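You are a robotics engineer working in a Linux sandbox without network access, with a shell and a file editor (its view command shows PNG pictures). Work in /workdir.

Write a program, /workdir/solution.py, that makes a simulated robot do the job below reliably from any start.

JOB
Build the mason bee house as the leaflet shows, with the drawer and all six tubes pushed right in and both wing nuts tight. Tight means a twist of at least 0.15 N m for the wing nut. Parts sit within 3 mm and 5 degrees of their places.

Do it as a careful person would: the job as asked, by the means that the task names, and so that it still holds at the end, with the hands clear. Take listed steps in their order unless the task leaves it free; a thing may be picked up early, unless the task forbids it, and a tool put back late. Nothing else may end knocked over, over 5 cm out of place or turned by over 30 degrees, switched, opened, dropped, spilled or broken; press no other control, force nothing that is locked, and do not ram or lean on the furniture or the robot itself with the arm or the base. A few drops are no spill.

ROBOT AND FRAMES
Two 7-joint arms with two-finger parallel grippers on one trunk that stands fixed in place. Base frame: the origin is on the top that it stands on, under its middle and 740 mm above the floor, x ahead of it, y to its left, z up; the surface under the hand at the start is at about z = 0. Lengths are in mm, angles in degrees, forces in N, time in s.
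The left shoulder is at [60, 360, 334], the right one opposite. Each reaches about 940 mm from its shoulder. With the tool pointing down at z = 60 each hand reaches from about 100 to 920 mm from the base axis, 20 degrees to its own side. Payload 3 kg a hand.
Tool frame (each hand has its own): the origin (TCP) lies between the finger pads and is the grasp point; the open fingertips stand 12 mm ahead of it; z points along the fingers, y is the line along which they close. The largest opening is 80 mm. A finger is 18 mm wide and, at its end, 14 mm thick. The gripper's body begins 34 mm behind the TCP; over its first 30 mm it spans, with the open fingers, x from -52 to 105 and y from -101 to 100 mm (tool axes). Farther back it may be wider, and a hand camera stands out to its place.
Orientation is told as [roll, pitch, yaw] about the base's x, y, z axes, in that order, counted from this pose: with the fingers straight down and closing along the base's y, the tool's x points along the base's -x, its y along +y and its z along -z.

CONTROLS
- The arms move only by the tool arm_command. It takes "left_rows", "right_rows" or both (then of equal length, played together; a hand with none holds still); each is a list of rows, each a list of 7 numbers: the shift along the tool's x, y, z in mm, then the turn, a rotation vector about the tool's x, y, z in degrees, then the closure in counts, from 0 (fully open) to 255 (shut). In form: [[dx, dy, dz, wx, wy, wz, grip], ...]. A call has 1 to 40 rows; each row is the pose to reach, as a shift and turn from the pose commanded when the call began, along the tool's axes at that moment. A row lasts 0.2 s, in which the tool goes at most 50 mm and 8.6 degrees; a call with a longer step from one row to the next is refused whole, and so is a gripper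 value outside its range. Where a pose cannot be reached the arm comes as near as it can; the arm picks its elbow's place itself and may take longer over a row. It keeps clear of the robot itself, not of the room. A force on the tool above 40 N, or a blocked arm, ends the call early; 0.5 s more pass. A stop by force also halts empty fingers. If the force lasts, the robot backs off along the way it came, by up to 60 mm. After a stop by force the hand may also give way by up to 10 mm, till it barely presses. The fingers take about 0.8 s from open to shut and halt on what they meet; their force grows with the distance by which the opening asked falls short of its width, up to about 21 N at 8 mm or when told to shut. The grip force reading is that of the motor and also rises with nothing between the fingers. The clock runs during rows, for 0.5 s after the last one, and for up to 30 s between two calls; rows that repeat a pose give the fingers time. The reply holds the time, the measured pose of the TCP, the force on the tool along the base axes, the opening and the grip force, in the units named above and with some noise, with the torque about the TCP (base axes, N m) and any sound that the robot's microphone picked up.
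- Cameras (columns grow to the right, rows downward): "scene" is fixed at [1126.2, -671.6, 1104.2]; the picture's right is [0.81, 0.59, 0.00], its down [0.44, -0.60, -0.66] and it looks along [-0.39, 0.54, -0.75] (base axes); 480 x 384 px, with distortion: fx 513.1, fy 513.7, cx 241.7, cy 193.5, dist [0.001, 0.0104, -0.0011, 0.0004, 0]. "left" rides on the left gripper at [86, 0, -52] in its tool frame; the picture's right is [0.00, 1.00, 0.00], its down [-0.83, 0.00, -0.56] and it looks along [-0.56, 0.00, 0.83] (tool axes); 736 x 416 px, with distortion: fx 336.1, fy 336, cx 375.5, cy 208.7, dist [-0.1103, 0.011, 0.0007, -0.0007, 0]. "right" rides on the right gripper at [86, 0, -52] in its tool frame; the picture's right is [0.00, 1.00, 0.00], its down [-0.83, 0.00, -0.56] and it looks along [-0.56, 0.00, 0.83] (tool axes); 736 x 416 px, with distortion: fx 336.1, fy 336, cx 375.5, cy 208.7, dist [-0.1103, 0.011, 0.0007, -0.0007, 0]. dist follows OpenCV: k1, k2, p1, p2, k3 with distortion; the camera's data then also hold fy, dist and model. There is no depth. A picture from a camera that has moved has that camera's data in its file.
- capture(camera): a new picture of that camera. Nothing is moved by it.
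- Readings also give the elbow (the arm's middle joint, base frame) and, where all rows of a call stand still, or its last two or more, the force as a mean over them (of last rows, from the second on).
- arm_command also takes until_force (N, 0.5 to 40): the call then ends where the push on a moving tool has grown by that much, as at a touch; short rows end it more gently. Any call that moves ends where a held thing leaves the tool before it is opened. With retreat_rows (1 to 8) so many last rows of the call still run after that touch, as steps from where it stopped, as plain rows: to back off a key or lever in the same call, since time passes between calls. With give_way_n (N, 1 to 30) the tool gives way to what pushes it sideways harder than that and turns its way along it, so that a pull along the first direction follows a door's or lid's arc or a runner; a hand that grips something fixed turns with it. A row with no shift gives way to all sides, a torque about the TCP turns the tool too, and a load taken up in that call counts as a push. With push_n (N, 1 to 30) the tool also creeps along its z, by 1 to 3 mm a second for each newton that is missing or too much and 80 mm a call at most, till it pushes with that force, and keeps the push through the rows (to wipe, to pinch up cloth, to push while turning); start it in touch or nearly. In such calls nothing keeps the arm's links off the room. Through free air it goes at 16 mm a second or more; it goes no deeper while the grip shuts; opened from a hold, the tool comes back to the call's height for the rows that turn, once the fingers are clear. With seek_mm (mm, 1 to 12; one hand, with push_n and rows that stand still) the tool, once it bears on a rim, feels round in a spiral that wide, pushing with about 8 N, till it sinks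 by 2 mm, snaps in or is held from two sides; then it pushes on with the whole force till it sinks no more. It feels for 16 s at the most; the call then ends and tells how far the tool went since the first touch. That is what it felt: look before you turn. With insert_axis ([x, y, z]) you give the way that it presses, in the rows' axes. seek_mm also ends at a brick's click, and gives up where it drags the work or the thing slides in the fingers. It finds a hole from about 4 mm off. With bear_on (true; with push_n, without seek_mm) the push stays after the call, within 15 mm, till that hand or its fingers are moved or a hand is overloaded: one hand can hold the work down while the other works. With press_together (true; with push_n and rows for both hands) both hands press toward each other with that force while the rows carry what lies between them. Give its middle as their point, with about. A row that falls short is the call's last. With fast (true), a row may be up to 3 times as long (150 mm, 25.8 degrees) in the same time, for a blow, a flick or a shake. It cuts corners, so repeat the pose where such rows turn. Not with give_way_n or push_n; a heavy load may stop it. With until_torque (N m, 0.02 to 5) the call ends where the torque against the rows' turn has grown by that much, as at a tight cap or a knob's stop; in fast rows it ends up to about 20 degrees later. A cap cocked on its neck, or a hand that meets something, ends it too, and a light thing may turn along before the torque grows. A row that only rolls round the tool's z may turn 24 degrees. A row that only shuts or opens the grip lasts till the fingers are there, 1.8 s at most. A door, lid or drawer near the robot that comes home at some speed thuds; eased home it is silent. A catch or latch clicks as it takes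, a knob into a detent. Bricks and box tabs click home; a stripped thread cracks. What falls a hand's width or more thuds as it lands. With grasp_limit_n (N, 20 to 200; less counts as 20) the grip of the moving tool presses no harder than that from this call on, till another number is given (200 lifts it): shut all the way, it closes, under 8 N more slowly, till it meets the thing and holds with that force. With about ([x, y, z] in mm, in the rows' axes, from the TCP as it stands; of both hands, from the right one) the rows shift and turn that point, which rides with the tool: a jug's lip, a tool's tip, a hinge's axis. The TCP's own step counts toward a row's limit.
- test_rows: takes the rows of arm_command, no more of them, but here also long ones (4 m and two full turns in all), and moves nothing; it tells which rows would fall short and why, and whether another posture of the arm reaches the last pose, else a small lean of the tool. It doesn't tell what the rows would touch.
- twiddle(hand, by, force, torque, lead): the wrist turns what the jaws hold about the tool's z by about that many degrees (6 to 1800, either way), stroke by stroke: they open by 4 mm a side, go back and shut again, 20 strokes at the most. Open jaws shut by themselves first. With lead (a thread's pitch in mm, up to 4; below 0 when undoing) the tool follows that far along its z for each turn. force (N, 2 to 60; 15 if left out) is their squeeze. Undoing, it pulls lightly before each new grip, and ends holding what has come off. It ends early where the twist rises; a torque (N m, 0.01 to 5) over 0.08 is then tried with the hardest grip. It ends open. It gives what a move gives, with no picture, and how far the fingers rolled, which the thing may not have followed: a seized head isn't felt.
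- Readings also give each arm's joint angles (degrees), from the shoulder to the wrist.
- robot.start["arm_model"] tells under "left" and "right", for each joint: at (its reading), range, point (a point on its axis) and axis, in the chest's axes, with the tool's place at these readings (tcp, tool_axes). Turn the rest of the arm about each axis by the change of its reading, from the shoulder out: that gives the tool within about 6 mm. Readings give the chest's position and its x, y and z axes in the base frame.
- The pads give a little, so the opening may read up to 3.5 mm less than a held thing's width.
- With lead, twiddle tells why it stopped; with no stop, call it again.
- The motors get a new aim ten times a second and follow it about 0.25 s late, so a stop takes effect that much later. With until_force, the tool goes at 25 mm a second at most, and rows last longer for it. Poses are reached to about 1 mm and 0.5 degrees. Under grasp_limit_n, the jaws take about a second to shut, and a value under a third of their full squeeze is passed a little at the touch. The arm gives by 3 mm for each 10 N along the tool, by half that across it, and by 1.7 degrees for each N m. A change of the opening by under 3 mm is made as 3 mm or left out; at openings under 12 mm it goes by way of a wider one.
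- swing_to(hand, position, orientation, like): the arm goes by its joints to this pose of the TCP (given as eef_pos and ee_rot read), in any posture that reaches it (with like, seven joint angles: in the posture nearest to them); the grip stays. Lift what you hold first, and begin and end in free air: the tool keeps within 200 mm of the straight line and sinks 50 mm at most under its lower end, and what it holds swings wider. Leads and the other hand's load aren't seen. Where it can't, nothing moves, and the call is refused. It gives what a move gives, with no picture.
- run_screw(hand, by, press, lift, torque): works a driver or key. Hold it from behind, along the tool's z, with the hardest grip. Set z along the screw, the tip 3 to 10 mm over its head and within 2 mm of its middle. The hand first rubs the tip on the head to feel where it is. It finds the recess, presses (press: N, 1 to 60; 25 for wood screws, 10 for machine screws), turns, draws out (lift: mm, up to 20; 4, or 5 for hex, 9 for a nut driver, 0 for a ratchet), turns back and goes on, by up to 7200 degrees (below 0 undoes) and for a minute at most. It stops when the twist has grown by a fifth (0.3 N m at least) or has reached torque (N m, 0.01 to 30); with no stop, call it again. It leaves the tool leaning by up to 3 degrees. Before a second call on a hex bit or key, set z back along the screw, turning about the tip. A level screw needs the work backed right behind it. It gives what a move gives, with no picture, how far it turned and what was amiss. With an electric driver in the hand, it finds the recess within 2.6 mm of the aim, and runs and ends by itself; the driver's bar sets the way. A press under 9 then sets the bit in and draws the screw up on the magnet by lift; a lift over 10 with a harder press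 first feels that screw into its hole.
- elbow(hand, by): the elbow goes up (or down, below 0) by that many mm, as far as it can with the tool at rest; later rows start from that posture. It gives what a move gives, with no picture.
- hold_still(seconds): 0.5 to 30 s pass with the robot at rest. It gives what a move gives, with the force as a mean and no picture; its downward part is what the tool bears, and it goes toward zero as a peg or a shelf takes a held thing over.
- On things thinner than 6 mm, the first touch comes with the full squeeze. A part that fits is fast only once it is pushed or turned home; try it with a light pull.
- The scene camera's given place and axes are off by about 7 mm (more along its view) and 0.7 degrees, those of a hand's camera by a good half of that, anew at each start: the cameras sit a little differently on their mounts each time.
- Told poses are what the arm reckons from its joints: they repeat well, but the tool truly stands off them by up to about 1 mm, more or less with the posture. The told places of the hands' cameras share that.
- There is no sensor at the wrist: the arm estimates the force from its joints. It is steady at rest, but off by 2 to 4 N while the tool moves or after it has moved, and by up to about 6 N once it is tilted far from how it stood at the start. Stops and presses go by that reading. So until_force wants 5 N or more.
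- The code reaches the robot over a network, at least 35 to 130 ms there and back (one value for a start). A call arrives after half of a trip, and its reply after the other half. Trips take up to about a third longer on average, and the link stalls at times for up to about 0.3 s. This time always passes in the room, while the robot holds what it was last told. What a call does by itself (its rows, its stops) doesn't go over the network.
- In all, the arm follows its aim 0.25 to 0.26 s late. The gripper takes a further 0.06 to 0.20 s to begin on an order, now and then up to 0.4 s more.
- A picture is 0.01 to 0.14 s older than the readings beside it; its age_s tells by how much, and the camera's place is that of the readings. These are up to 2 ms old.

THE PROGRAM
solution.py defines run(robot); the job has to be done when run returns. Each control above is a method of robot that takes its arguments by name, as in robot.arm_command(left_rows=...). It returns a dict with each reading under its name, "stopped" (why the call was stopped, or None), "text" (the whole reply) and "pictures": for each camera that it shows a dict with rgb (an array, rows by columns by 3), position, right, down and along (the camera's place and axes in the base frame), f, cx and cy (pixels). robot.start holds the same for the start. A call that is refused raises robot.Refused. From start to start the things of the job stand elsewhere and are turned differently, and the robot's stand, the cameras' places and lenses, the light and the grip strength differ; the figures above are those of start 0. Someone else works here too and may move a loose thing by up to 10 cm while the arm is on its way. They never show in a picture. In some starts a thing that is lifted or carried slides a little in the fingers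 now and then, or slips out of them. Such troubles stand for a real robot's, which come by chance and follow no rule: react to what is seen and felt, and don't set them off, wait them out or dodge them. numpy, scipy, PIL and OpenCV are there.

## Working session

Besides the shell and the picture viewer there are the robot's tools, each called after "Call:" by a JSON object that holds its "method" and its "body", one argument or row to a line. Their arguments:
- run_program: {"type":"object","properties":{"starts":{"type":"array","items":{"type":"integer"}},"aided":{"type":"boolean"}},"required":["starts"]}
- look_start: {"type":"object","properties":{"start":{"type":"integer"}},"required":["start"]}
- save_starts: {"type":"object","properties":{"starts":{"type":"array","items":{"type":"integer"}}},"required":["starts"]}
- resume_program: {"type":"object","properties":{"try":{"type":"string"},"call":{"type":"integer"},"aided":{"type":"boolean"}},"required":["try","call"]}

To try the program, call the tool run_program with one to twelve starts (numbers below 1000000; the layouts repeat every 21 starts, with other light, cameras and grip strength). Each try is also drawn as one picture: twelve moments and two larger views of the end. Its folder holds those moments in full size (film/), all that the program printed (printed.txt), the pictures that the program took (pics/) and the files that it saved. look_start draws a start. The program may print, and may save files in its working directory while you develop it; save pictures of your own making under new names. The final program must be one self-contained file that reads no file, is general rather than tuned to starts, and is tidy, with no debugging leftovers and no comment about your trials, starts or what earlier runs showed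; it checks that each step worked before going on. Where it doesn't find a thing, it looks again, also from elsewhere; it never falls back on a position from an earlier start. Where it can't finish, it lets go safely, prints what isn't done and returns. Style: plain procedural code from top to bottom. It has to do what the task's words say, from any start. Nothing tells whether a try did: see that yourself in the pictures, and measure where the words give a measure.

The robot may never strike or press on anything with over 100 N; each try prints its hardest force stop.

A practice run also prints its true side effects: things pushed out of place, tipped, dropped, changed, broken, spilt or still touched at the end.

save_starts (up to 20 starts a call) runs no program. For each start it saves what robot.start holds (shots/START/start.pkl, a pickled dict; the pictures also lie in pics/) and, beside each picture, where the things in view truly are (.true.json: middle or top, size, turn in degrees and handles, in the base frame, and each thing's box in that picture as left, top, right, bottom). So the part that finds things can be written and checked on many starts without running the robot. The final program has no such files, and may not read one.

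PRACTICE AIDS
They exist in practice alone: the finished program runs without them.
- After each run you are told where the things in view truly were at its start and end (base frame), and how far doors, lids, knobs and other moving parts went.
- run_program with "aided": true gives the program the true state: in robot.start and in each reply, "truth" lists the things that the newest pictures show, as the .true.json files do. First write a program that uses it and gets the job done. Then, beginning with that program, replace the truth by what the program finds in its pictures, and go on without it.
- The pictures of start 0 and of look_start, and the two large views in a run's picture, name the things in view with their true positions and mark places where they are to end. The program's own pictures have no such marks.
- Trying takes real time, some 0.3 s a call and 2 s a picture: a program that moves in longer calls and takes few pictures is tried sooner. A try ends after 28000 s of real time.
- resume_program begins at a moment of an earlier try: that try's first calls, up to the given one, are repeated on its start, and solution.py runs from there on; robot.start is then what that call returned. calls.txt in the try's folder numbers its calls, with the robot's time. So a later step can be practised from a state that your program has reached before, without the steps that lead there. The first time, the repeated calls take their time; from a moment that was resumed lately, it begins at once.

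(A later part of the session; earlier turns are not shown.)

```bash
cd /workdir && cat dev/mock.py && cat dev/mocks.sh && cat dev/smoke.py
```

```text
"""Kinematic mock: python dev/mock.py EVENTS START...   (start = layout + 21*seed; EVENTS: letters m(over) s(lip) x(miss) or -)"""
import os; os.environ['OMP_NUM_THREADS']=os.environ['OPENBLAS_NUM_THREADS']='1'
exec(open('/workdir/dev/lib.py').read())
import traceback,signal,re
def late(*a): raise TimeoutError
signal.signal(signal.SIGALRM,late)
cv2.setNumThreads(1)
EV=sys.argv[1]; V=os.environ.get('V')
TRUE={}; IN={}; TH={}; Q={}; GAP={}; S={}; NOTES=[]
def xy(p): return f"({p[0,3]:.0f},{p[1,3]:.0f},{yaw_of(p):.0f})"
def note(t):
    if V: print('   ',S['calls'],t)
    if not NOTES or NOTES[-1]!=t: NOTES.append(t)
def sync():
    for n,l in IN.items(): TRUE[n]=TRUE['shell']@l
    for h,(n,g) in TH.items(): TRUE[n]=forward(h,Q[h])[0]@g
def readings(stop=None):
    r={'stopped':stop,'time_s':0}
    for h in HANDS:
        p=forward(h,Q[h])[0]
        r[h+'_eef_pos']=p[:3,3].tolist(); r[h+'_ee_rot']=Rotation.from_matrix((p@inverse(DOWN))[:3,:3]).as_euler('xyz',degrees=True).tolist()
        r[h+'_joint angles']=Q[h].tolist(); r[h+'_finger_gap']=GAP[h]; r[h+'_wrist_torque']=[0,0,0]
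    return r
def watch(h):
    sync(); keep=dict(PLACE); PLACE.clear(); PLACE.update(TRUE)
    if h in TH:
        n=TH[h][0]; PLACE.pop(n)
        if n=='shell':
            for k in IN: PLACE.pop(k)
    t=forward(h,Q[h])[0]; who=S.get('doing')
    d=distances(apply(t,HAND_SKIN)).min()
    if d<1.5 and (who!='push_in' or S.get('free')): note(f'!body {h} {who}')
    if arm_room(h,Q[h],Q[other(h)])<-14: note(f'!arm {h} {who}')
    if S.get('free'):
        if distances(apply(t,skin(finger_boxes(GAP[h]),10))).min()<0.3: note(f'!fingers {h} {who}')
        if h in TH and distances(apply(t@TH[h][1],shape_of(TH[h][0])['skin'])).min()<0.5: note(f'!load {h} {who}')
    PLACE.clear(); PLACE.update(keep)
def free_spot(n,p):
    keep=dict(PLACE); PLACE.clear(); PLACE.update(TRUE); pts=apply(p,shape_of(n)['skin'])
    g=ground_at(pts); ok=g.min()==g.max() and distances(pts,(n,*BOARDS,*(IN if n=='shell' else ()))).min()>3 and np.abs(apply(inverse(TRUE['tube board']),pts)[:,1]+10-(50 if n in NUTS else 0)).max()<(215 if n in NUTS else 175)
    z=g.max(); PLACE.clear(); PLACE.update(keep); return ok,z
def drop(n,p,far,rng):
    for k in range(200):
        a=rng.uniform(0,6.3); r=rng.uniform(0,far+k/3); st=(turn(0,0,rng.uniform(0,360))@(LYING if rng.random()<0.6 else np.eye(4))) if n in NUTS else shift(0,0,6.5) if n in TUBES else np.eye(4)
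        q=flat(p[0,3]+r*np.cos(a),p[1,3]+r*np.sin(a),0,yaw_of(p)+rng.uniform(-25,25))@st
        ok,z=free_spot(n,q)
        if ok: TRUE[n]=raised(q,z); sync(); note(f'*{n} to {xy(TRUE[n])}'); return True
def pushing(h):
    e=apply(inverse(TRUE['shell'])@forward(h,Q[h])[0],FINGER_EDGE[:3,3])
    for n in list(IN):
        if kind_of(n) in PUSHES:
            pt=apply(IN[n],PUSHES[kind_of(n)][0]); d=e[1]-pt[1]
            if np.hypot(*(e-pt)[[0,2]])<8 and 0<d<10:
                home=(HOMES['drawer'] if n=='drawer' else BLOCK_HOME@TUBE_HOMES[TUBES.index(n)])[1,3]-(11 if n==S['snug'] and not HOLDING else 0)
                go=np.clip(home-IN[n][1,3],0,d); IN[n]=shift(0,go,0)@IN[n]
                k=(d-go)*(0.2 if HOLDING else 1.3)
                TRUE['shell']=TRUE['shell']@flat(0,k,0,k*e[0]/34*0.25)
                if HOLDING and d>go: return True
class Mock:
    class Refused(Exception): pass
    def event(s,h):
        S['calls']+=1; rng=S['rng']
        if 'm' in EV and S['calls']>45 and S.get('free') and rng.random()<0.008:
            n=rng.choice([n for n in ('shell','drawer','block','roof',*NUTS) if n not in IN and all(n!=k for k,_ in TH.values())] or ['shell'])
            if not HOLDING and (n!='shell' or not IN): drop(n,TRUE[n],100,rng)
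        if 'n' in EV and h in TH and TH[h][0] in NUTS and S.get('free') and rng.random()<0.25 and S.setdefault('nd',0)<3:
            S['nd']+=1; n,_=TH.pop(h); GAP[h]=0
            assert drop(n,TRUE['shell'],230,rng); return 'left the tool'
        if 's' in EV and h in TH and TH[h][0] not in ('shell','guard') and S.get('free') and rng.random()<0.04:
            n,_=TH.pop(h); GAP[h]=0
            assert drop(n,TRUE[n],40,rng); return 'left the tool'
    def hold_still(s,seconds): S['calls']+=1; return readings()
    def swing_to(s,hand,position,orientation,like):
        p=shift(*position); p[:3,:3]=Rotation.from_euler('xyz',orientation,degrees=True).as_matrix(); p=p@DOWN
        b=solve(hand,p,np.array(like),0); a=Q[hand]
        if b is None: raise s.Refused()
        stops=np.linspace(a,b,int(np.abs(b-a).max()/4)+3); T=np.array([forward(hand,j)[0][:3,3] for j in stops])
        u=T[-1]-T[0]; k=np.clip((T-T[0])@u/max(u@u,1e-9),0,1)
        if np.linalg.norm(T-T[0]-k[:,None]*u,axis=1).max()>200 or T[:,2].min()<min(T[0,2],T[-1,2])-50: note('refused'); raise s.Refused()
        for j in stops: Q[hand]=j; watch(hand)
        return readings(s.event(hand))
    def arm_command(s,left_rows=None,right_rows=None,about=None,**o):
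        h='left' if left_rows else 'right'; base=forward(h,Q[h])[0]; last=np.eye(4)
        for r in left_rows or right_rows:
            st=shift(*r[:3])@turn(*r[3:6]); d,a=apart(last,st); last=st
            if d>50 or a>(24 if not np.any(np.round(r[:2]+r[3:5],6)) else 8.6): note(f'!row too long {d:.0f} {a:.0f}'); raise s.Refused()
            if d>0 or a>0:
                j=solve(h,base@st,Q[h],0)
                if j is None:
                    if 'until_force' not in o or S.get('doing')!='push_in': note(f'short {h} {S.get("doing")}')
                    break
                if 'until_force' in o and h in TH and S.get('doing') in('move','put_back') and apply(base@st@TH[h][1],shape_of(TH[h][0])['skin'])[:,2].min()<-1: return readings('force')
                if 'until_force' in o and S.get('doing')=='take' and (base@st)[2,3]<S['floor']: return readings('force')
                Q[h]=j; watch(h)
                if GAP[h]==0 and 'until_force' in o and pushing(h): return readings('force')
            g=80*(1-r[6]/255)
            if r[6]==255 and GAP[h]>1 and h not in TH and S.get('target') and apart(TRUE[S['target'][0]],PLACE[S['target'][0]])[0]<4:
                n,w=S['target']; n='shell' if n=='roof' and n in FITTED else n; IN.pop(n,None); TRUE[n]=PLACE[n]; TH[h]=n,inverse(forward(h,Q[h])[0])@TRUE[n]; GAP[h]=w
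            elif h in TH and r[6]<255:
                sync(); n,_=TH.pop(h); GAP[h]=g; l=inverse(TRUE['shell'])@TRUE[n]
                if n!='shell' and S.get('doing') not in ('put_back','move') and abs(l[0,3])<90 and abs(l[1,3])<110 and l[2,3]>9: IN[n]=l
            elif h not in TH: GAP[h]=g
        sync(); return readings(s.event(h))
def look(hand): S['calls']+=2; S['looks']+=1; return {'hand':hand,'tool':tool_of(hand),'gap':gap_of(hand)}
def noisy(p): r=S['rng'].normal(0,0.25,3); return shift(r[0],r[1],0)@p
def same(n):
    t=TRUE[n]
    if n in TUBES and n in PLACE and t[:3,1]@PLACE[n][:3,1]<0: TRUE[n]=t=t@turn(0,0,180)
    return t
def still_there(view,n):
    if n in TH.get('left',())[:1]+TH.get('right',())[:1]: return False
    d,a=apart(same(n),PLACE[n])
    if d<(5 if n in NUTS else 24) and a<9: put(n,noisy(TRUE[n])); return True
    note(f'lost {n}'); return False
def still_held(view,freedom=None):
    h=view['hand']
    if h in TH: HELD[h]=TH[h]
    return h in TH
def find(views,n,centre,reach):
    if views and np.all(np.abs(apply(TRUE[n],shape_of(n)['middle'])[:2]-centre)<reach): put(n,noisy(TRUE[n])); return True
    return False
def nut_at(views,n,spot,reach,rises=(0,),enough=0):
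    ok=np.abs(apply(TRUE[n],(0,0,8.5))[:2]-spot[:2]).max()<reach+2
    if ok: put(n,noisy(TRUE[n]))
    return ok
def nut_spots(views,centre,reach,count,margin): return [np.r_[apply(TRUE[n],(0,0,8.5))[:2],8] for n in NUTS if n not in PLACE and np.all(np.abs(TRUE[n][:2,3]-centre)<reach)]
def candidates(views,n,*a): return [(TRUE[n],1)]
def adjust(views,poses,*a,**k): return dict(poses)
def fit(views,n,p,*a,**k): return p,1
def table_tint(v): return 0
def short_of_home(view,n,home):
    PLACE[n]=TRUE[n]; return (TRUE['shell']@home)[:3,3]@(TRUE['shell'][:3,:3]@way_in(n))-TRUE[n][:3,3]@(TRUE['shell'][:3,:3]@way_in(n)) if n in IN else None
def stroke(hand,start,twists):
    roll(hand,180); S['strokes']+=1
    if S['strokes']%3==0:
        for n in NUTS:
            if n in IN: IN[n][2,3]=146.5
        sync(); return True
def tag(name,**kw):
    f=globals()[name]
    def g(*a,**k):
        old={x:S.get(x) for x in ('doing','free','target')}
        if name=='travel': S['free']=True
        else: S['doing']=name
        if name=='take': S['target']=a[1],a[2][1]; S['floor']=(PLACE[a[1]]@a[2][0])[2,3]-1
        if name=='enter' and 'x' in EV and S['rng'].random()<0.15:
            settle(a[0],carried(a[0],on_way(a[1],a[2],0))); TRUE['shell']=TRUE['shell']@flat(0,6*bool(way_in(a[1])[1]),0,S['rng'].normal(0,1.5)); sync(); aim(a[0],7); r=False; S.update(old); return r
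        t=time.process_time(); r=f(*a,**k); t=time.process_time()-t; S.update(old)
        txt=f"{name}({','.join(x for x in a if isinstance(x,str))})"
        if name=='plan_place': note(f"{txt}{r and xy(r[0])}{'%.0fs'%t if t>8 else ''}")
        elif name in FAILS and (r is None or isinstance(r,(bool,np.bool_)) and not r):
            note(f"{txt} failed"+(f" in {old['doing']}" if name=='travel' else ''))
            if name=='travel' and V:
                h,g_=a; j=solve(h,g_,spare=2); print('  FROM',show(tool_of(h)),np.round(joints_of(h)),'%.0f'%way_room(h,joints_of(h)),'TO',show(g_),j is not None and (np.round(j),'%.0f'%way_room(h,j)))
                pickle.dump((dict(PLACE),dict(FITTED),dict(HELD),ROBOT['now'],h,g_),open('/tmp/travel.pkl','wb'))
        elif V: print('     ',S['calls'],txt)
        return r
    globals()[name]=g
FAILS=('travel','take','move','line_up','enter','push_in','set_on','turn_down','check_house','find_again','arrange','build_in','seat')
for n in FAILS+('plan_place','put_back','steady','stand_up','back_up','release','let_go','front_view','views_round','overviews'): 
    if n!='let_go': tag(n)
def trial(start):
    for t in (TRUE,IN,TH,S,NOTES): t.clear()
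    rng=np.random.default_rng(start); setup(start%21); TRUE.update(PLACE); TRUE['stand']=TRUE['guard']
    if start>20:
        for n in ('shell','drawer','block',*NUTS):
            if n in TRUE: TRUE[n]=flat(*TRUE[n][:2,3]+rng.normal(0,0.7,2),0,rng.normal(0,0.5))@shift(*-TRUE[n][:2,3],0)@TRUE[n]
    if 'nut 2' not in TRUE: TRUE['nut 2']=(flat(356.5,-99.9,0,141)@LYING if start%21==1 else flat(520,-100,8,30)@LYING)
    st=pickle.load(open(f'/workdir/shots/{start%21}/start.pkl','rb'))
    S.update(calls=0,looks=0,strokes=0,rng=rng,snug=rng.choice(TUBES))
    for h in HANDS: Q[h]=np.array(st[h+'_joint angles']); GAP[h]=80
    m=Mock(); m.start={**st,**readings()}; t=time.process_time()
    _s=survey
    def sv():
        r=_s(); tb=[TRUE[n] for n in TUBES]
        for n in TUBES: TRUE[n]=min(tb,key=lambda p:apart(p,PLACE[n])[0])
        return r
    globals()['survey']=sv
    out=sys.stdout; import io; buf=io.StringIO()
    try:
        if not V: sys.stdout=buf
        signal.alarm(300)
        run(m)
    except Exception: NOTES.insert(0,' '.join(traceback.format_exc()[-900:].replace('^','').replace('~','').split())[-330:])
    finally: sys.stdout=out; globals()['survey']=_s
    print(f"{start}/{start%21} {buf.getvalue().strip()[:24]} c{S['calls']} {time.process_time()-t:.0f}s end{xy(TRUE['shell'])} | "+'; '.join(n for n in NOTES[:45] if not re.search('failed in (stand|set)|^set_on|^arrange|refused',n)),flush=True)
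    if len(FITTED)<12: pickle.dump((dict(PLACE),dict(FITTED),dict(TRUE)),open(f'/tmp/fail{start}.pkl','wb'))
for s in sys.argv[2:]: trial(int(s))
#!/bin/bash
# usage: mocks.sh EVENTS start...
ev=$1; shift; rm -f /tmp/mock.txt
printf '%s\n' "$@" | xargs -P 2 -I{} sh -c "python /workdir/dev/mock.py $ev {} >> /tmp/mock.txt 2>&1"
sort -n /tmp/mock.txt | sed 's/The bee house is built\./OK/; s/plan_place//g' | cut -c1-${W:-420}
import os,pickle,sys; os.chdir('/tmp'); exec(open('/workdir/solution.py').read())
L=pickle.load(open('/workdir/runs/041_start122/log.pkl','rb')); st=pickle.loads(list(pickle.load(open('/workdir/runs/041_start122/states.pkl','rb')).values())[0])
ROBOT.update(st[-2]); ROBOT['now']={'time_s':0,**{h+'_joint angles':ROBOT[h]['parked'] for h in HANDS}}
for i in (-1,69):
    l=L[i]; l['picture']['rgb']=cv2.imdecode(l['png'],1)
    PLACE.clear(); PLACE.update(l['place']); MOUNT.update(l['mount']); WHITE.update(l['white']); FITTED.clear(); FITTED.update(l['fitted'])
    v=make_view(l['hand'],l['picture'],l['tool'],l['gap'])
    if i<0: print(still_there(v,'nut 1'),still_there(v,'nut 2'))
    else: print([short_of_home(v,n,FITTED[n]) for n in ('drawer',TUBES[0])])
```

```bash
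cd /workdir && cat src/a_base.py src/b_arm.py
```

```text
"""Builds the mason bee house: drawer, nest block, six tubes, bird guard, roof and two wing nuts.

Things are found in the hand cameras' pictures by fitting edge models of them. Lengths are in mm,
angles in degrees, and poses are 4 x 4 matrices in the base frame unless said otherwise.
"""
from itertools import islice

import cv2
import numpy as np
from scipy.spatial.transform import Rotation

HANDS = ("left", "right")
TUBES = tuple(f"tube {i}" for i in range(1, 7))
NUTS = ("nut 1", "nut 2")
PARTS = ("drawer", "block", *TUBES, "guard", "roof", *NUTS)
BOARDS = ("tube board", "roof board")

ROBOT = {}      # the robot, its arm models and its newest readings
GRIP = {}       # hand -> closure last asked for
MOUNT = {}      # hand -> correction of its camera's pose on the gripper
WHITE = {}      # hand -> the tint in which its camera shows the table
PLACE = {}      # thing -> its pose, as last seen
HELD = {}       # hand -> (thing, its pose in the tool frame)
TAKEN = {}      # hand -> its pose when it took its load, the opening it came with, and the load's pose
FITTED = {}     # part that is built in -> its pose in the shell's frame
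SLOTS = []      # the poses of tubes in their rack
HOLDING = set()     # the hands that hold the house still
BLOCKED = []        # hands and poses that they didn't get to during the present step


# ---------------------------------------------------------------- poses

def shift(x, y, z):
    pose = np.eye(4)
    pose[:3, 3] = x, y, z
    return pose


def turn(x, y, z):
    """The turn by a rotation vector."""
    pose = np.eye(4)
    pose[:3, :3] = cv2.Rodrigues(np.radians(np.array([x, y, z], float)))[0]
    return pose


def flat(x, y, z, yaw):
    return shift(x, y, z) @ turn(0, 0, yaw)


def inverse(pose):
    back = np.eye(4)
    back[:3, :3] = pose[:3, :3].T
    back[:3, 3] = -pose[:3, 3] @ pose[:3, :3]
    return back


def apply(pose, points):
    return np.asarray(points, float) @ pose[:3, :3].T + pose[:3, 3]


def turn_of(pose):
    return np.degrees(cv2.Rodrigues(np.ascontiguousarray(pose[:3, :3]))[0].ravel())


def yaw_of(pose):
    return np.degrees(np.arctan2(pose[1, 0], pose[0, 0]))


def lean_of(pose):
    return np.degrees(np.arccos(np.clip(pose[2, 2], -1, 1)))


def wrap(angle):
    return (angle + 180) % 360 - 180


def apart(a, b):
    """Distance and angle between two poses."""
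    step = inverse(a) @ b
    return np.linalg.norm(step[:3, 3]), np.linalg.norm(turn_of(step))


def between(a, b, share):
    step = inverse(a) @ b
    return a @ shift(*step[:3, 3] * share) @ turn(*turn_of(step) * share)


def raised(pose, by):
    return shift(0, 0, by) @ pose


DOWN = turn(0, 180, 0)


def aimed(heading, lean):
    """The tool's turn with its camera on the heading's side and the fingers leaning that way from straight down."""
    return turn(0, 0, heading + 180) @ turn(0, lean, 0) @ DOWN


# ---------------------------------------------------------------- the things' shapes
# Each stands on z = 0 with its front toward -y. A box is (x0, x1, y0, y1, z0, z1), a ring is
# (middle, axis, radius), a rod is (middle, axis, radius, half length, radii of bores), and a plate is (outline, half thickness).

def mirrored(boxes):
    return boxes + [(-b[1], -b[0], *b[2:]) for b in boxes]


def in_boxes(points, boxes):
    return ((points[:, None] > boxes[:, :, 0]) & (points[:, None] < boxes[:, :, 1])).all(2).any(1)


def box_edges(boxes, step):
    """Points on the edges of a body made of boxes, and the edges' directions."""
    points, ways = [np.zeros((0, 3))], [np.zeros((0, 3))]
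    for box in boxes:
        for axis in range(3):
            u, v = (axis + 1) % 3, (axis + 2) % 3
            length = box[axis, 1] - box[axis, 0] - 2
            count = int(length // step)
            for corner in np.ndindex(2, 2):
                edge = np.zeros((count, 3))
                edge[:, axis] = box[axis, 0] + 1 + (np.arange(count) + 0.5) * length / max(count, 1)
                edge[:, u], edge[:, v] = box[u, corner[0]], box[v, corner[1]]
                solid = sum(in_boxes(edge + a * np.eye(3)[u] + b * np.eye(3)[v], boxes).astype(int)
                            for a in (-0.2, 0.2) for b in (-0.2, 0.2))
                points.append(edge[solid % 2 == 1])
                ways.append(np.tile(np.eye(3)[axis], (len(points[-1]), 1)))
    return np.vstack(points), np.vstack(ways)


def ring_edges(middle, axis, radius, count=16):
    angle = np.arange(count) * 2 * np.pi / count
    u, v = np.eye(3)[(axis + 1) % 3], np.eye(3)[(axis + 2) % 3]
    out = np.outer(np.cos(angle), u) + np.outer(np.sin(angle), v)
    return np.array(middle) + radius * out, np.cross(np.eye(3)[axis], out)


def line_edges(corners, step):
    corners = np.array(corners, float)
    points, ways = [], []
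    for a, b in zip(corners, corners[1:]):
        length = np.linalg.norm(b - a)
        count = max(1, int(length // step))
        points.append(a + np.outer((np.arange(count) + 0.5) / count, b - a))
        ways.append(np.tile((b - a) / length, (count, 1)))
    return np.vstack(points), np.vstack(ways)


def skin(boxes, step):
    """Points all over the faces of boxes."""
    points = []
    for box in np.array(boxes, float).reshape(-1, 3, 2):
        grid = np.meshgrid(*[np.linspace(a, b, int(np.ceil((b - a) / step)) + 1) for a, b in box])
        grid = np.stack(grid, -1).reshape(-1, 3)
        points.append(grid[((grid == box[:, 0]) | (grid == box[:, 1])).any(1)])
    return np.vstack(points)


def shape(boxes=(), rings=(), rods=(), lines=(), plates=(), bulk=(), core=(), step=4):
    """Boxes, rings, rods, lines and plates give a thing's edges. Boxes and core hide them; boxes and bulk take up room."""
    boxes = np.array(boxes, float).reshape(-1, 3, 2)
    solid = np.vstack([boxes, np.array(bulk, float).reshape(-1, 3, 2)])
    edges = [box_edges(boxes, step)] + [ring_edges(*r) for r in rings] + [line_edges(c, step) for c in lines]
    low, high = solid[:, :, 0].min(0), solid[:, :, 1].max(0)
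    return {"boxes": boxes, "solid": solid, "core": np.vstack([boxes, np.array(core, float).reshape(-1, 3, 2)]),
            "rods": rods, "plates": [(*line_edges(c, step), half) for c, half in plates],
            "low": low, "high": high, "middle": (low + high) / 2,
            "points": np.vstack([e[0] for e in edges]), "ways": np.vstack([e[1] for e in edges]),
            "skin": skin(solid, 15)}


HOLES = [(x, -50, z) for z in (18, 48) for x in (-34, 0, 34)]
WING = [(6.5, 0, 2.4), (12, 0, 3.8), (16, 0, 11), (16.7, 0, 13.4), (15.4, 0, 16), (12.8, 0, 17), (10.3, 0, 15.6),
        (6.2, 0, 9.5)]
PAD = [((9, 49.15, -5), (9, 49.15, 8)), ((9, 42.5, 9.25), (9, 48, 9.25)),
       ((6, 47.4, -6.5), (-5, 47.4, -6.5)), ((-6.75, 42, -6.5), (-6.75, 46.5, -6.5))]
SHAPES = {
    "pads": shape(lines=[np.multiply(line, (1, side, 1)) for line in PAD for side in (-1, 1)],
                  bulk=[(-9, 9, -49, 49, -7, 9)], step=0.6),
    "shell": shape(
        boxes=[(-75, 75, 70.5, 82.5, 0, 135), (-61.2, 61.2, -82.5, 70.5, 0, 11.5), (-61.2, 61.2, -82.5, 70.5, 40, 47.5),
               (-61.2, 61.2, -38, -32.2, 47.5, 52.5)]
        + mirrored([(67.2, 75, -82.5, 70.5, 0, 135), (61.2, 67.2, -82.5, 70.5, 0, 47.5),
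                    (61.2, 67.2, -82.5, -75.5, 47.5, 135), (61.2, 67.2, -68, 70.5, 47.5, 135)]),
        bulk=mirrored([(65, 71, -9, -3, 135, 156)])),
    "drawer": shape(
        boxes=[(-59.7, 59.7, -30, -23, 0, 25.6), (-59.7, 59.7, 43.2, 48.4, 0, 23.8), (-54.6, 54.6, -23, 43.2, 0, 4),
               (-7, 7, -48.5, -30, 6.5, 19.5)] + mirrored([(54.6, 59.7, -23, 43.2, 0, 23.8)]), step=3),
    "block": shape(boxes=[(-59.8, 59.8, -50, 50, 0, 66), (-8.9, 8.9, -34.3, 34.3, 66, 83.2)],
                   rings=[(hole, 1, 6.85) for hole in HOLES], step=3),
    "tube": shape(rods=[((0, 0, 0), 1, 6.5, 60, ())], bulk=[(-6.5, 6.5, -60, 60, -6.5, 6.5)]),
    "guard": shape(boxes=[(-66, 66, -3, 3, 0, 9), (-66, 66, -3, 3, 78, 87)] + mirrored([(57, 66, -3, 3, 9, 78)]),
                   lines=[np.linspace((x, -2, z), (x, 2, z), 13) for x in (-66, 66) for z in (0, 87)], step=3),
    "roof": shape(boxes=[(-90, 90, -95, 95, 0, 10), (-10, 10, -95, 95, 10, 25.5)],
                  rings=[((x, 0, 10), 2, 4) for x in (-68, 68)]),
    "nut": shape(rods=[((0, 0, 4.6), 2, 6.8, 4.6, (3.2,))],
                 plates=[(WING, 1.7), ([(-x, y, z) for x, y, z in WING[::-1]], 1.7)],
                 bulk=[(-7, 7, -7, 7, 0, 9.2), (-16.7, 16.7, -2, 2, 3, 17)], step=1.2,
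                 core=[(-a, a, -b, b, 0, 9.2) for a, b in ((6.3, 2.5), (4.8, 4.8), (2.5, 6.3))]
                 + mirrored([(x, x + 5, -1.7, 1.7, z, z + 5.5) for x, z in ((7, 4), (8.7, 7.5), (10.6, 10.4))])),
    "stud": shape(rods=[((0, 0, 5), 2, 3, 5, ())], bulk=[(-3, 3, -3, 3, 0, 10)], step=1),
    "stand": shape(bulk=mirrored([(33, 57, -11, 11, 0, 18)])),
    "rack": shape(bulk=[(-96, 96, -128, -124, 8, 22), (-96, 96, -52, -48, 8, 22)]),
    "tube board": shape(boxes=[(-105, 105, -155, 155, 0, 7.5)], step=6),
    "roof board": shape(boxes=[(-120, 120, -160, 160, 0, 7.5)], step=6),
    "leaflet": shape(lines=[[(-200, 0, z), (200, 0, z)] for z in (0, 99, 190)]
                     + [[(68, 0, 14), (132, 0, 14), (132, 0, 85), (68, 0, 85), (68, 0, 14)]],
                     bulk=[(-212, 212, 0, 60, 0, 302)], step=6),
}


def kind_of(name):
    return name.rstrip("0123456789 ")


def shape_of(name):
    return SHAPES[kind_of(name)]


def middle_of(name):
    return apply(PLACE[name], shape_of(name)["middle"])


def levelled(name):
    """A thing's pose, made level on the table or a board, with its middle left in place."""
    x, y, _ = shape_of(name)["middle"]
    return flat(*middle_of(name)[:2], 8 * (PLACE[name][2, 3] > 4), yaw_of(PLACE[name])) @ shift(-x, -y, 0)


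def finger_boxes(gap):
    """The two fingers in the tool frame, as steps from the tips to the gripper's body."""
    steps = [(9, 0, 13.5, -6, 12), (10, 0, 19, -13, -6), (10, 5, 24, -20, -13), (11, 6, 28, -34, -20)]
    boxes = [(-w, w, gap / 2 + a, gap / 2 + b, z0, z1) for w, a, b, z0, z1 in steps]
    return np.array(boxes + [(b[0], b[1], -b[3], -b[2], b[4], b[5]) for b in boxes], float).reshape(-1, 3, 2)


HAND_SKIN = np.vstack([
    skin([(-19, 19, -102, 102, -108, -34), (-55, -19, -18, 18, -84, -44), (-25, 25, -98, 98, -152, -112)], 11),
    apply(shift(92, 0, -65) @ turn(0, -34, 0), skin([(-14, 14, -15, 15, -13, 13)], 10)),
    line_edges([(25, 0, -88), (80, 0, -68)], 8)[0]])


# ---------------------------------------------------------------- reach and clearance

def tool_of(hand):
    now = ROBOT["now"]
    pose = shift(*now[hand + "_eef_pos"])
    pose[:3, :3] = Rotation.from_euler("xyz", now[hand + "_ee_rot"], degrees=True).as_matrix()
    return pose @ DOWN


def joints_of(hand):
    return np.array(ROBOT["now"][hand + "_joint angles"])


def gap_of(hand):
    return ROBOT["now"][hand + "_finger_gap"]


def read_arm(start, hand):
    model = start["arm_model"][hand]
    chest = shift(*start["chest position"])
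    chest[:3, :3] = np.array(start["chest axes"]).T
    tool = shift(*model["tcp"])
    tool[:3, :3] = Rotation.from_matrix(np.array(model["tool_axes"]).T).as_matrix()
    axes = np.array(model["axis"]) @ chest[:3, :3].T
    return {"at": np.array(model["at"]), "range": np.array(model["range"]), "tool": chest @ tool,
            "points": apply(chest, model["point"]), "axes": axes / np.linalg.norm(axes, axis=1)[:, None]}


def forward(hand, joints):
    """The tool's pose, and a point and the axis of each joint."""
    arm = ROBOT[hand]
    spin, move = np.eye(3), np.zeros(3)
    points, axes = np.zeros((7, 3)), np.zeros((7, 3))
    for i, angle in enumerate(np.radians(joints - arm["at"])):
        points[i], axes[i] = spin @ arm["points"][i] + move, spin @ arm["axes"][i]
        spin = spin @ cv2.Rodrigues(arm["axes"][i] * angle)[0]
        move = points[i] - spin @ arm["points"][i]
    pose = shift(*move)
    pose[:3, :3] = spin
    return pose @ arm["tool"], points, axes


def first_guess(hand, pose):
    """The start's posture, with the shoulder and the last joint turned toward the pose."""
    arm = ROBOT[hand]
    joints = arm["at"].copy()
    have, want = arm["tool"][:3, 3] - arm["points"][0], apply(pose, (0, 0, -200)) - arm["points"][0]
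    joints[0] += arm["axes"][0][2] * wrap(np.degrees(np.arctan2(want[1], want[0]) - np.arctan2(have[1], have[0])))
    tool, _, axes = forward(hand, joints)
    step = inverse(tool) @ pose
    twist = np.degrees(np.arctan2(step[1, 0] - step[0, 1], step[0, 0] + step[1, 1]))
    joints[6] += twist * np.sign(axes[6] @ tool[:3, 2])
    return joints


def solve(hand, pose, seed=None, spare=5):
    """Joint angles that reach the pose and keep off their limits, or None. With a seed, those next to it."""
    limits = ROBOT[hand]["range"] + [spare, -spare]
    limits[3] = 30 + 2 * spare, limits[3, 1] + 0.7 * spare
    joints = first_guess(hand, pose) if seed is None else seed.copy()
    for round_ in range(40):
        if seed is None:
            joints[6] = limits[6].mean() + wrap(joints[6] - limits[6].mean())
        tool, points, axes = forward(hand, joints)
        error = np.r_[(pose[:3, 3] - tool[:3, 3]) / 300, np.radians(turn_of(pose @ inverse(tool)))]
        size = np.linalg.norm(error)
        if size < 0.001 and (seed is not None or round_ > 5):
            return joints if ((joints >= limits[:, 0]) & (joints <= limits[:, 1])).all() else None
        if round_ > 16 and size > 0.04:
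            break
        slope = np.vstack([np.cross(axes, tool[:3, 3] - points).T / 300, axes.T])
        undo = slope.T @ np.linalg.inv(slope @ slope.T + 0.001 * np.eye(6))
        step = undo @ error * min(1, 0.5 / max(size, 1e-9))
        if seed is None and round_ < 8:
            wish = np.radians(np.clip(joints, limits[:, 0] + 20, limits[:, 1] - 20) - joints)
            wish[2] -= np.radians(joints[2])
            step += 0.7 * (wish - undo @ (slope @ wish))
        joints = joints + np.degrees(step) * min(1, 0.6 / max(np.abs(step).max(), 1e-9))
    return None


def arm_balls(hand, joints):
    """Balls that cover the wrist and the forearm with the bulge on its one side, and their radii."""
    tool, points, axes = forward(hand, joints)
    head = apply(tool, [(0, 0, -140), (0, 0, -190), (0, 0, -235)])
    link = [(head[2] + points[4]) / 2] + [points[4] + (points[3] - points[4]) * s for s in np.linspace(0, 1, 7)]
    bulge = [link[1] + 75 * axes[5], link[2] + 60 * axes[5]]
    return np.vstack([head, link, bulge]), np.array([50, 52, 55, 62] + [78] * 7 + [53] * 2, float)


def body_balls(hand, joints):
    """Balls that cover a whole arm with its hand, and their radii."""
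    tool, points, _ = forward(hand, joints)
    balls, radii = arm_balls(hand, joints)
    palm = apply(tool, [(0, -70, -70), (0, 0, -70), (0, 70, -70), (90, 0, -65), (0, 0, -10)])
    upper = [points[0] + (points[2] - points[0]) * s for s in (0, 0.5, 1)]
    post = [points[0] - (0, 0, down) for down in (100, 200, 300)]
    return np.vstack([balls, palm, upper, post]), np.r_[radii, 55, 58, 55, 28, 45, 105, 85, 85, 80, 75, 85]


def distances(points, skip=()):
    """How far each point is from the nearest thing that stands about, up to 120 mm."""
    nearest = np.full(len(points), 120.0)
    for name, pose in PLACE.items():
        if name in skip:
            continue
        model = shape_of(name)
        local = apply(inverse(pose), points)
        close = (np.maximum(model["low"] - local, local - model["high"]).max(1) < nearest).nonzero()[0]
        if len(close):
            out = np.maximum(model["solid"][:, :, 0] - local[close, None], local[close, None] - model["solid"][:, :, 1])
            nearest[close] = np.minimum(nearest[close], np.linalg.norm(np.maximum(out, 0), axis=2).min(1))
    return nearest


def hand_room(pose, gap, touch=()):
    """The room round the gripper. The fingers need a third as much, and none from the things named in touch."""
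    body, fingers = apply(pose, HAND_SKIN), apply(pose, skin(finger_boxes(gap), 10))
    return min(distances(body).min(), body[:, 2].min(), 3 * distances(fingers, touch).min(), 3 * fingers[:, 2].min())


def arm_room(hand, joints, other_joints):
    """The room between this arm and the things, the table, the trunk and the other arm."""
    balls, radii = arm_balls(hand, joints)
    mine, my_radii = body_balls(hand, joints)
    others, their_radii = body_balls(other(hand), other_joints)
    spans = np.linalg.norm(mine[:, None] - others, axis=2) - my_radii[:, None] - their_radii
    trunk = np.linalg.norm(mine[:, :2], axis=1) - my_radii - 55
    return min((np.minimum(distances(balls), balls[:, 2]) - radii).min(), spans.min(), trunk.min())


def load_room(name, pose, touch=()):
    return distances(apply(pose, shape_of(name)["skin"]), (name, *touch)).min()


def other(hand):
    return HANDS[1 - HANDS.index(hand)]


def busy(hand):
    return hand in HELD or hand in HOLDING


def passable(hand, poses, gap, touch=(), spare=5, room=3, other_joints=None):
    """Whether the arm can pass through some poses, with so many degrees to spare in its joints."""
    if other_joints is None:
        other_joints = joints_of(other(hand)) if busy(other(hand)) else ROBOT[other(hand)]["parked"]
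    if any(who == hand and np.less(apart(pose, missed), (30, 8)).all() for who, missed in BLOCKED for pose in poses):
        return False
    if any(hand_room(pose, gap, touch) < room for pose in poses[::-1]):
        return False
    joints = None
    for pose in poses:
        joints = solve(hand, pose, joints, spare)
        if joints is None or arm_room(hand, joints, other_joints) < spare:
            return False
    return True


# ---------------------------------------------------------------- moving

def order(control, **arguments):
    """Calls a control, keeps its readings, and tells whether it ran to its end. A refusal gives None."""
    try:
        ROBOT["now"] = getattr(ROBOT["robot"], control)(**arguments)
    except ROBOT["robot"].Refused:
        return None
    return not ROBOT["now"]["stopped"]


def play(hand, poses, **options):
    base = tool_of(hand)
    count = 40 if max(apart(base, pose)[1] for pose in poses) < 150 else 18
    for first in range(0, len(poses), count):
        steps = [inverse(base) @ pose for pose in poses[first:first + count]]
        rows = [[*map(float, np.r_[step[:3, 3], turn_of(step)]), GRIP[hand]] for step in steps]
        if not order("arm_command", **{hand + "_rows": rows}, **options):
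            return False
        base = base @ steps[-1]
    return True


def eased(count):
    """Shares of a way that begin and end at half speed."""
    steps = np.minimum(np.minimum(np.arange(count) + 1, count - np.arange(count)), 2)
    return np.cumsum(steps) / steps.sum()


def glide(hand, goal, step=30, **options):
    """Goes straight to a pose, by so many mm a row at most."""
    start = tool_of(hand)
    length, angle = apart(start, goal)
    rows = max(length / step, angle / 7, 0.1)
    return play(hand, [between(start, goal, s) for s in eased(int(np.ceil(rows)) + (rows > 0.5))], **options)


def settle(hand, goal, step=10):
    """Goes to a pose in free air and takes out what is left of the arm's lag."""
    for _ in range(3):
        length, angle = apart(tool_of(hand), goal)
        if length < 0.2 and angle < 0.15:
            break
        if not glide(hand, goal, step):
            return False
        order("hold_still", seconds=0.5)
    return True


def open_to(hand, gap):
    GRIP[hand] = int(round(255 * (1 - gap / 80)))
    order("arm_command", **{hand + "_rows": [[0, 0, 0, 0, 0, 0, GRIP[hand]]]})


def way_room(hand, joints):
    """The least room that the hand, the arm and what is carried have in a posture."""
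    tool = forward(hand, joints)[0]
    room = min(hand_room(tool, gap_of(hand)), arm_room(hand, joints, joints_of(other(hand))) + 15)
    if hand in HELD:
        name, grasp = HELD[hand]
        points = apply(tool @ grasp, shape_of(name)["skin"])
        room = min(room, distances(points).min(), points[:, 2].min())
    return room


def follow(hand, start, goal, joints):
    """The joint angles along a straight way, or None if the arm can't follow it."""
    length, angle = apart(start, goal)
    stops = []
    for share in np.linspace(0, 1, int(max(length / 15, angle / 7)) + 2):
        joints = solve(hand, between(start, goal, share), joints, spare=1)
        if joints is None:
            return None
        stops.append(joints)
    return stops


def swing(hand, pose, joints):
    angles = Rotation.from_matrix((pose @ inverse(DOWN))[:3, :3]).as_euler("xyz", degrees=True)
    done = order("swing_to", hand=hand, position=pose[:3, 3].tolist(), orientation=angles.tolist(), like=joints.tolist())
    if done is not None:
        return done
    start = joints_of(hand)
    count = int(np.abs(joints - start).sum() / 6) + 3
    return play(hand, [forward(hand, start + (joints - start) * s)[0] for s in eased(count)]) and glide(hand, pose)


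def rise(hand, pose, joints, height, need):
    """The pose and the joint angles that the hand gets to by going straight up, to a height at the most."""
    while pose[2, 3] < height - 5:
        above = raised(pose, min(25, height - pose[2, 3]))
        higher = solve(hand, above, joints, spare=1)
        if higher is None or way_room(hand, higher) < need:
            break
        pose, joints = above, higher
    return pose, joints


def roomy(hand, stops, least, gain):
    """Whether the arm has room in a row of postures. Next to its ends less will do."""
    ramp = np.arange(len(stops)) * gain - 4
    needs = np.minimum(np.minimum(way_room(hand, stops[0]) + ramp, way_room(hand, stops[-1]) + ramp[::-1]), 25)
    return all(way_room(hand, stops[i]) >= max(needs[i], least) for i in np.argsort(np.arange(len(stops)) % 4))


def escape(hand, pose, joints):
    """A pose next to a cramped one that has more room and a straight way to it, and its joint angles."""
    best, now = (pose, joints), way_room(hand, joints)
    ways = [-pose[:3, 2]] + [apply(turn(0, 0, angle), (1, 0, up)) for angle in range(0, 360, 45) for up in (0, 1)]
    for way in ways if now < 25 else ():
        goal = shift(*50 * way / np.linalg.norm(way)) @ pose
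        stops = follow(hand, pose, goal, joints)
        if stops and min(way_room(hand, stop) for stop in stops) > now - 2 and way_room(hand, stops[-1]) > way_room(hand, best[1]):
            best = goal, stops[-1]
    return best


def route(hand, start, now, goal, joints, asides):
    """A clear way between two poses with their joint angles, or None: straight if it can be, else up, round and down.

    Each leg is a pose, with the joint angles to swing to or None for a straight leg. A tube may droop, so it goes high.
    """
    need = min(20, way_room(hand, now) - 2, way_room(hand, joints) - 2)
    high = hand in HELD and HELD[hand][0] in TUBES
    stops = follow(hand, start, goal, now)
    if stops and (len(stops) < 8 or not high and np.abs(stops[-1] - joints).max() < 12) and roomy(hand, stops, need, 1.5):
        return [(goal, None)]
    ends = [(*rise(hand, start, now, height, need), *rise(hand, goal, joints, height, need))
            for height in ((240, 280, 340, 400, 180) if high else (0, 130, 180, 230, 280, 340, 400))]
    limits = ROBOT[hand]["range"] + [4, -4]
    for aside in asides:
        for arch in (0, 12, 25, 40):
            detour = np.array([aside, -arch, 0, -arch / 2, 0, 1.5 * arch, 0])
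            for first, a, last, b in ends:
                vias = [np.clip(via + detour, *limits.T) for via in (a, b) if detour.any()]
                legs = sorted(zip([a] + vias, vias + [b]), key=lambda leg: np.abs(leg[0] - leg[1]).max())
                if (min(way_room(hand, a), way_room(hand, b)) >= (10 if vias else 25)
                        and all(roomy(hand, np.linspace(p, q, int(np.abs(q - p).max() / 4) + 3), 8, 0.7) for p, q in legs)):
                    return ([(first, None)] * (first is not start) + [(forward(hand, via)[0], via) for via in vias]
                            + [(last, b)] + [(goal, None)] * (last is not goal))
    return None


def way_to(hand, goal):
    """The legs of a clear way to a pose, if need be out of a cramped spot and into one. None if there is no way."""
    joints = solve(hand, goal, spare=2)
    if joints is None or arm_room(hand, joints, joints_of(other(hand))) < -4:
        return None
    legs = route(hand, tool_of(hand), joints_of(hand), goal, joints, (0,))
    if legs is None:
        first, last = escape(hand, tool_of(hand), joints_of(hand)), escape(hand, goal, joints)
        legs = route(hand, *first, *last, (0, -20, 20, -40))
        legs = legs and [(first[0], None), *legs] + [(goal, None)] * (last[0] is not goal)
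    return legs


def go(hand, pose, joints):
    return glide(hand, pose) if joints is None else swing(hand, pose, joints)


def travel(hand, goal, alone=True):
    """Takes the hand to a pose by a clear way, and tells whether it got there. If it works alone, the other makes way.

    An empty hand that meets something goes back to where it was free.
    """
    if alone and not busy(other(hand)):
        park(other(hand))
    for leg in way_to(hand, goal) or ():
        back = tool_of(hand), None if leg[1] is None else joints_of(hand)
        if not go(hand, *leg):
            if hand in HELD:
                return False
            go(hand, *back)
            break
    return arrived(hand, goal)


def arrived(hand, goal, slack=6):
    """Whether the hand is at a pose. If not, the pose is shunned in this step, till the hand gets there after all."""
    there = all(np.less(apart(tool_of(hand), goal), (slack, 4)))
    BLOCKED[:] = [(who, missed) for who, missed in BLOCKED if who != hand or np.greater(apart(goal, missed), (8, 4)).any()]
    if not there:
        BLOCKED.append((hand, goal))
    return there


PARKED = {"left": shift(400, 450, 420) @ DOWN, "right": shift(400, -450, 420) @ DOWN}


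def park(hand):
    return apart(tool_of(hand), PARKED[hand])[0] < 10 or travel(hand, PARKED[hand], alone=False)
```

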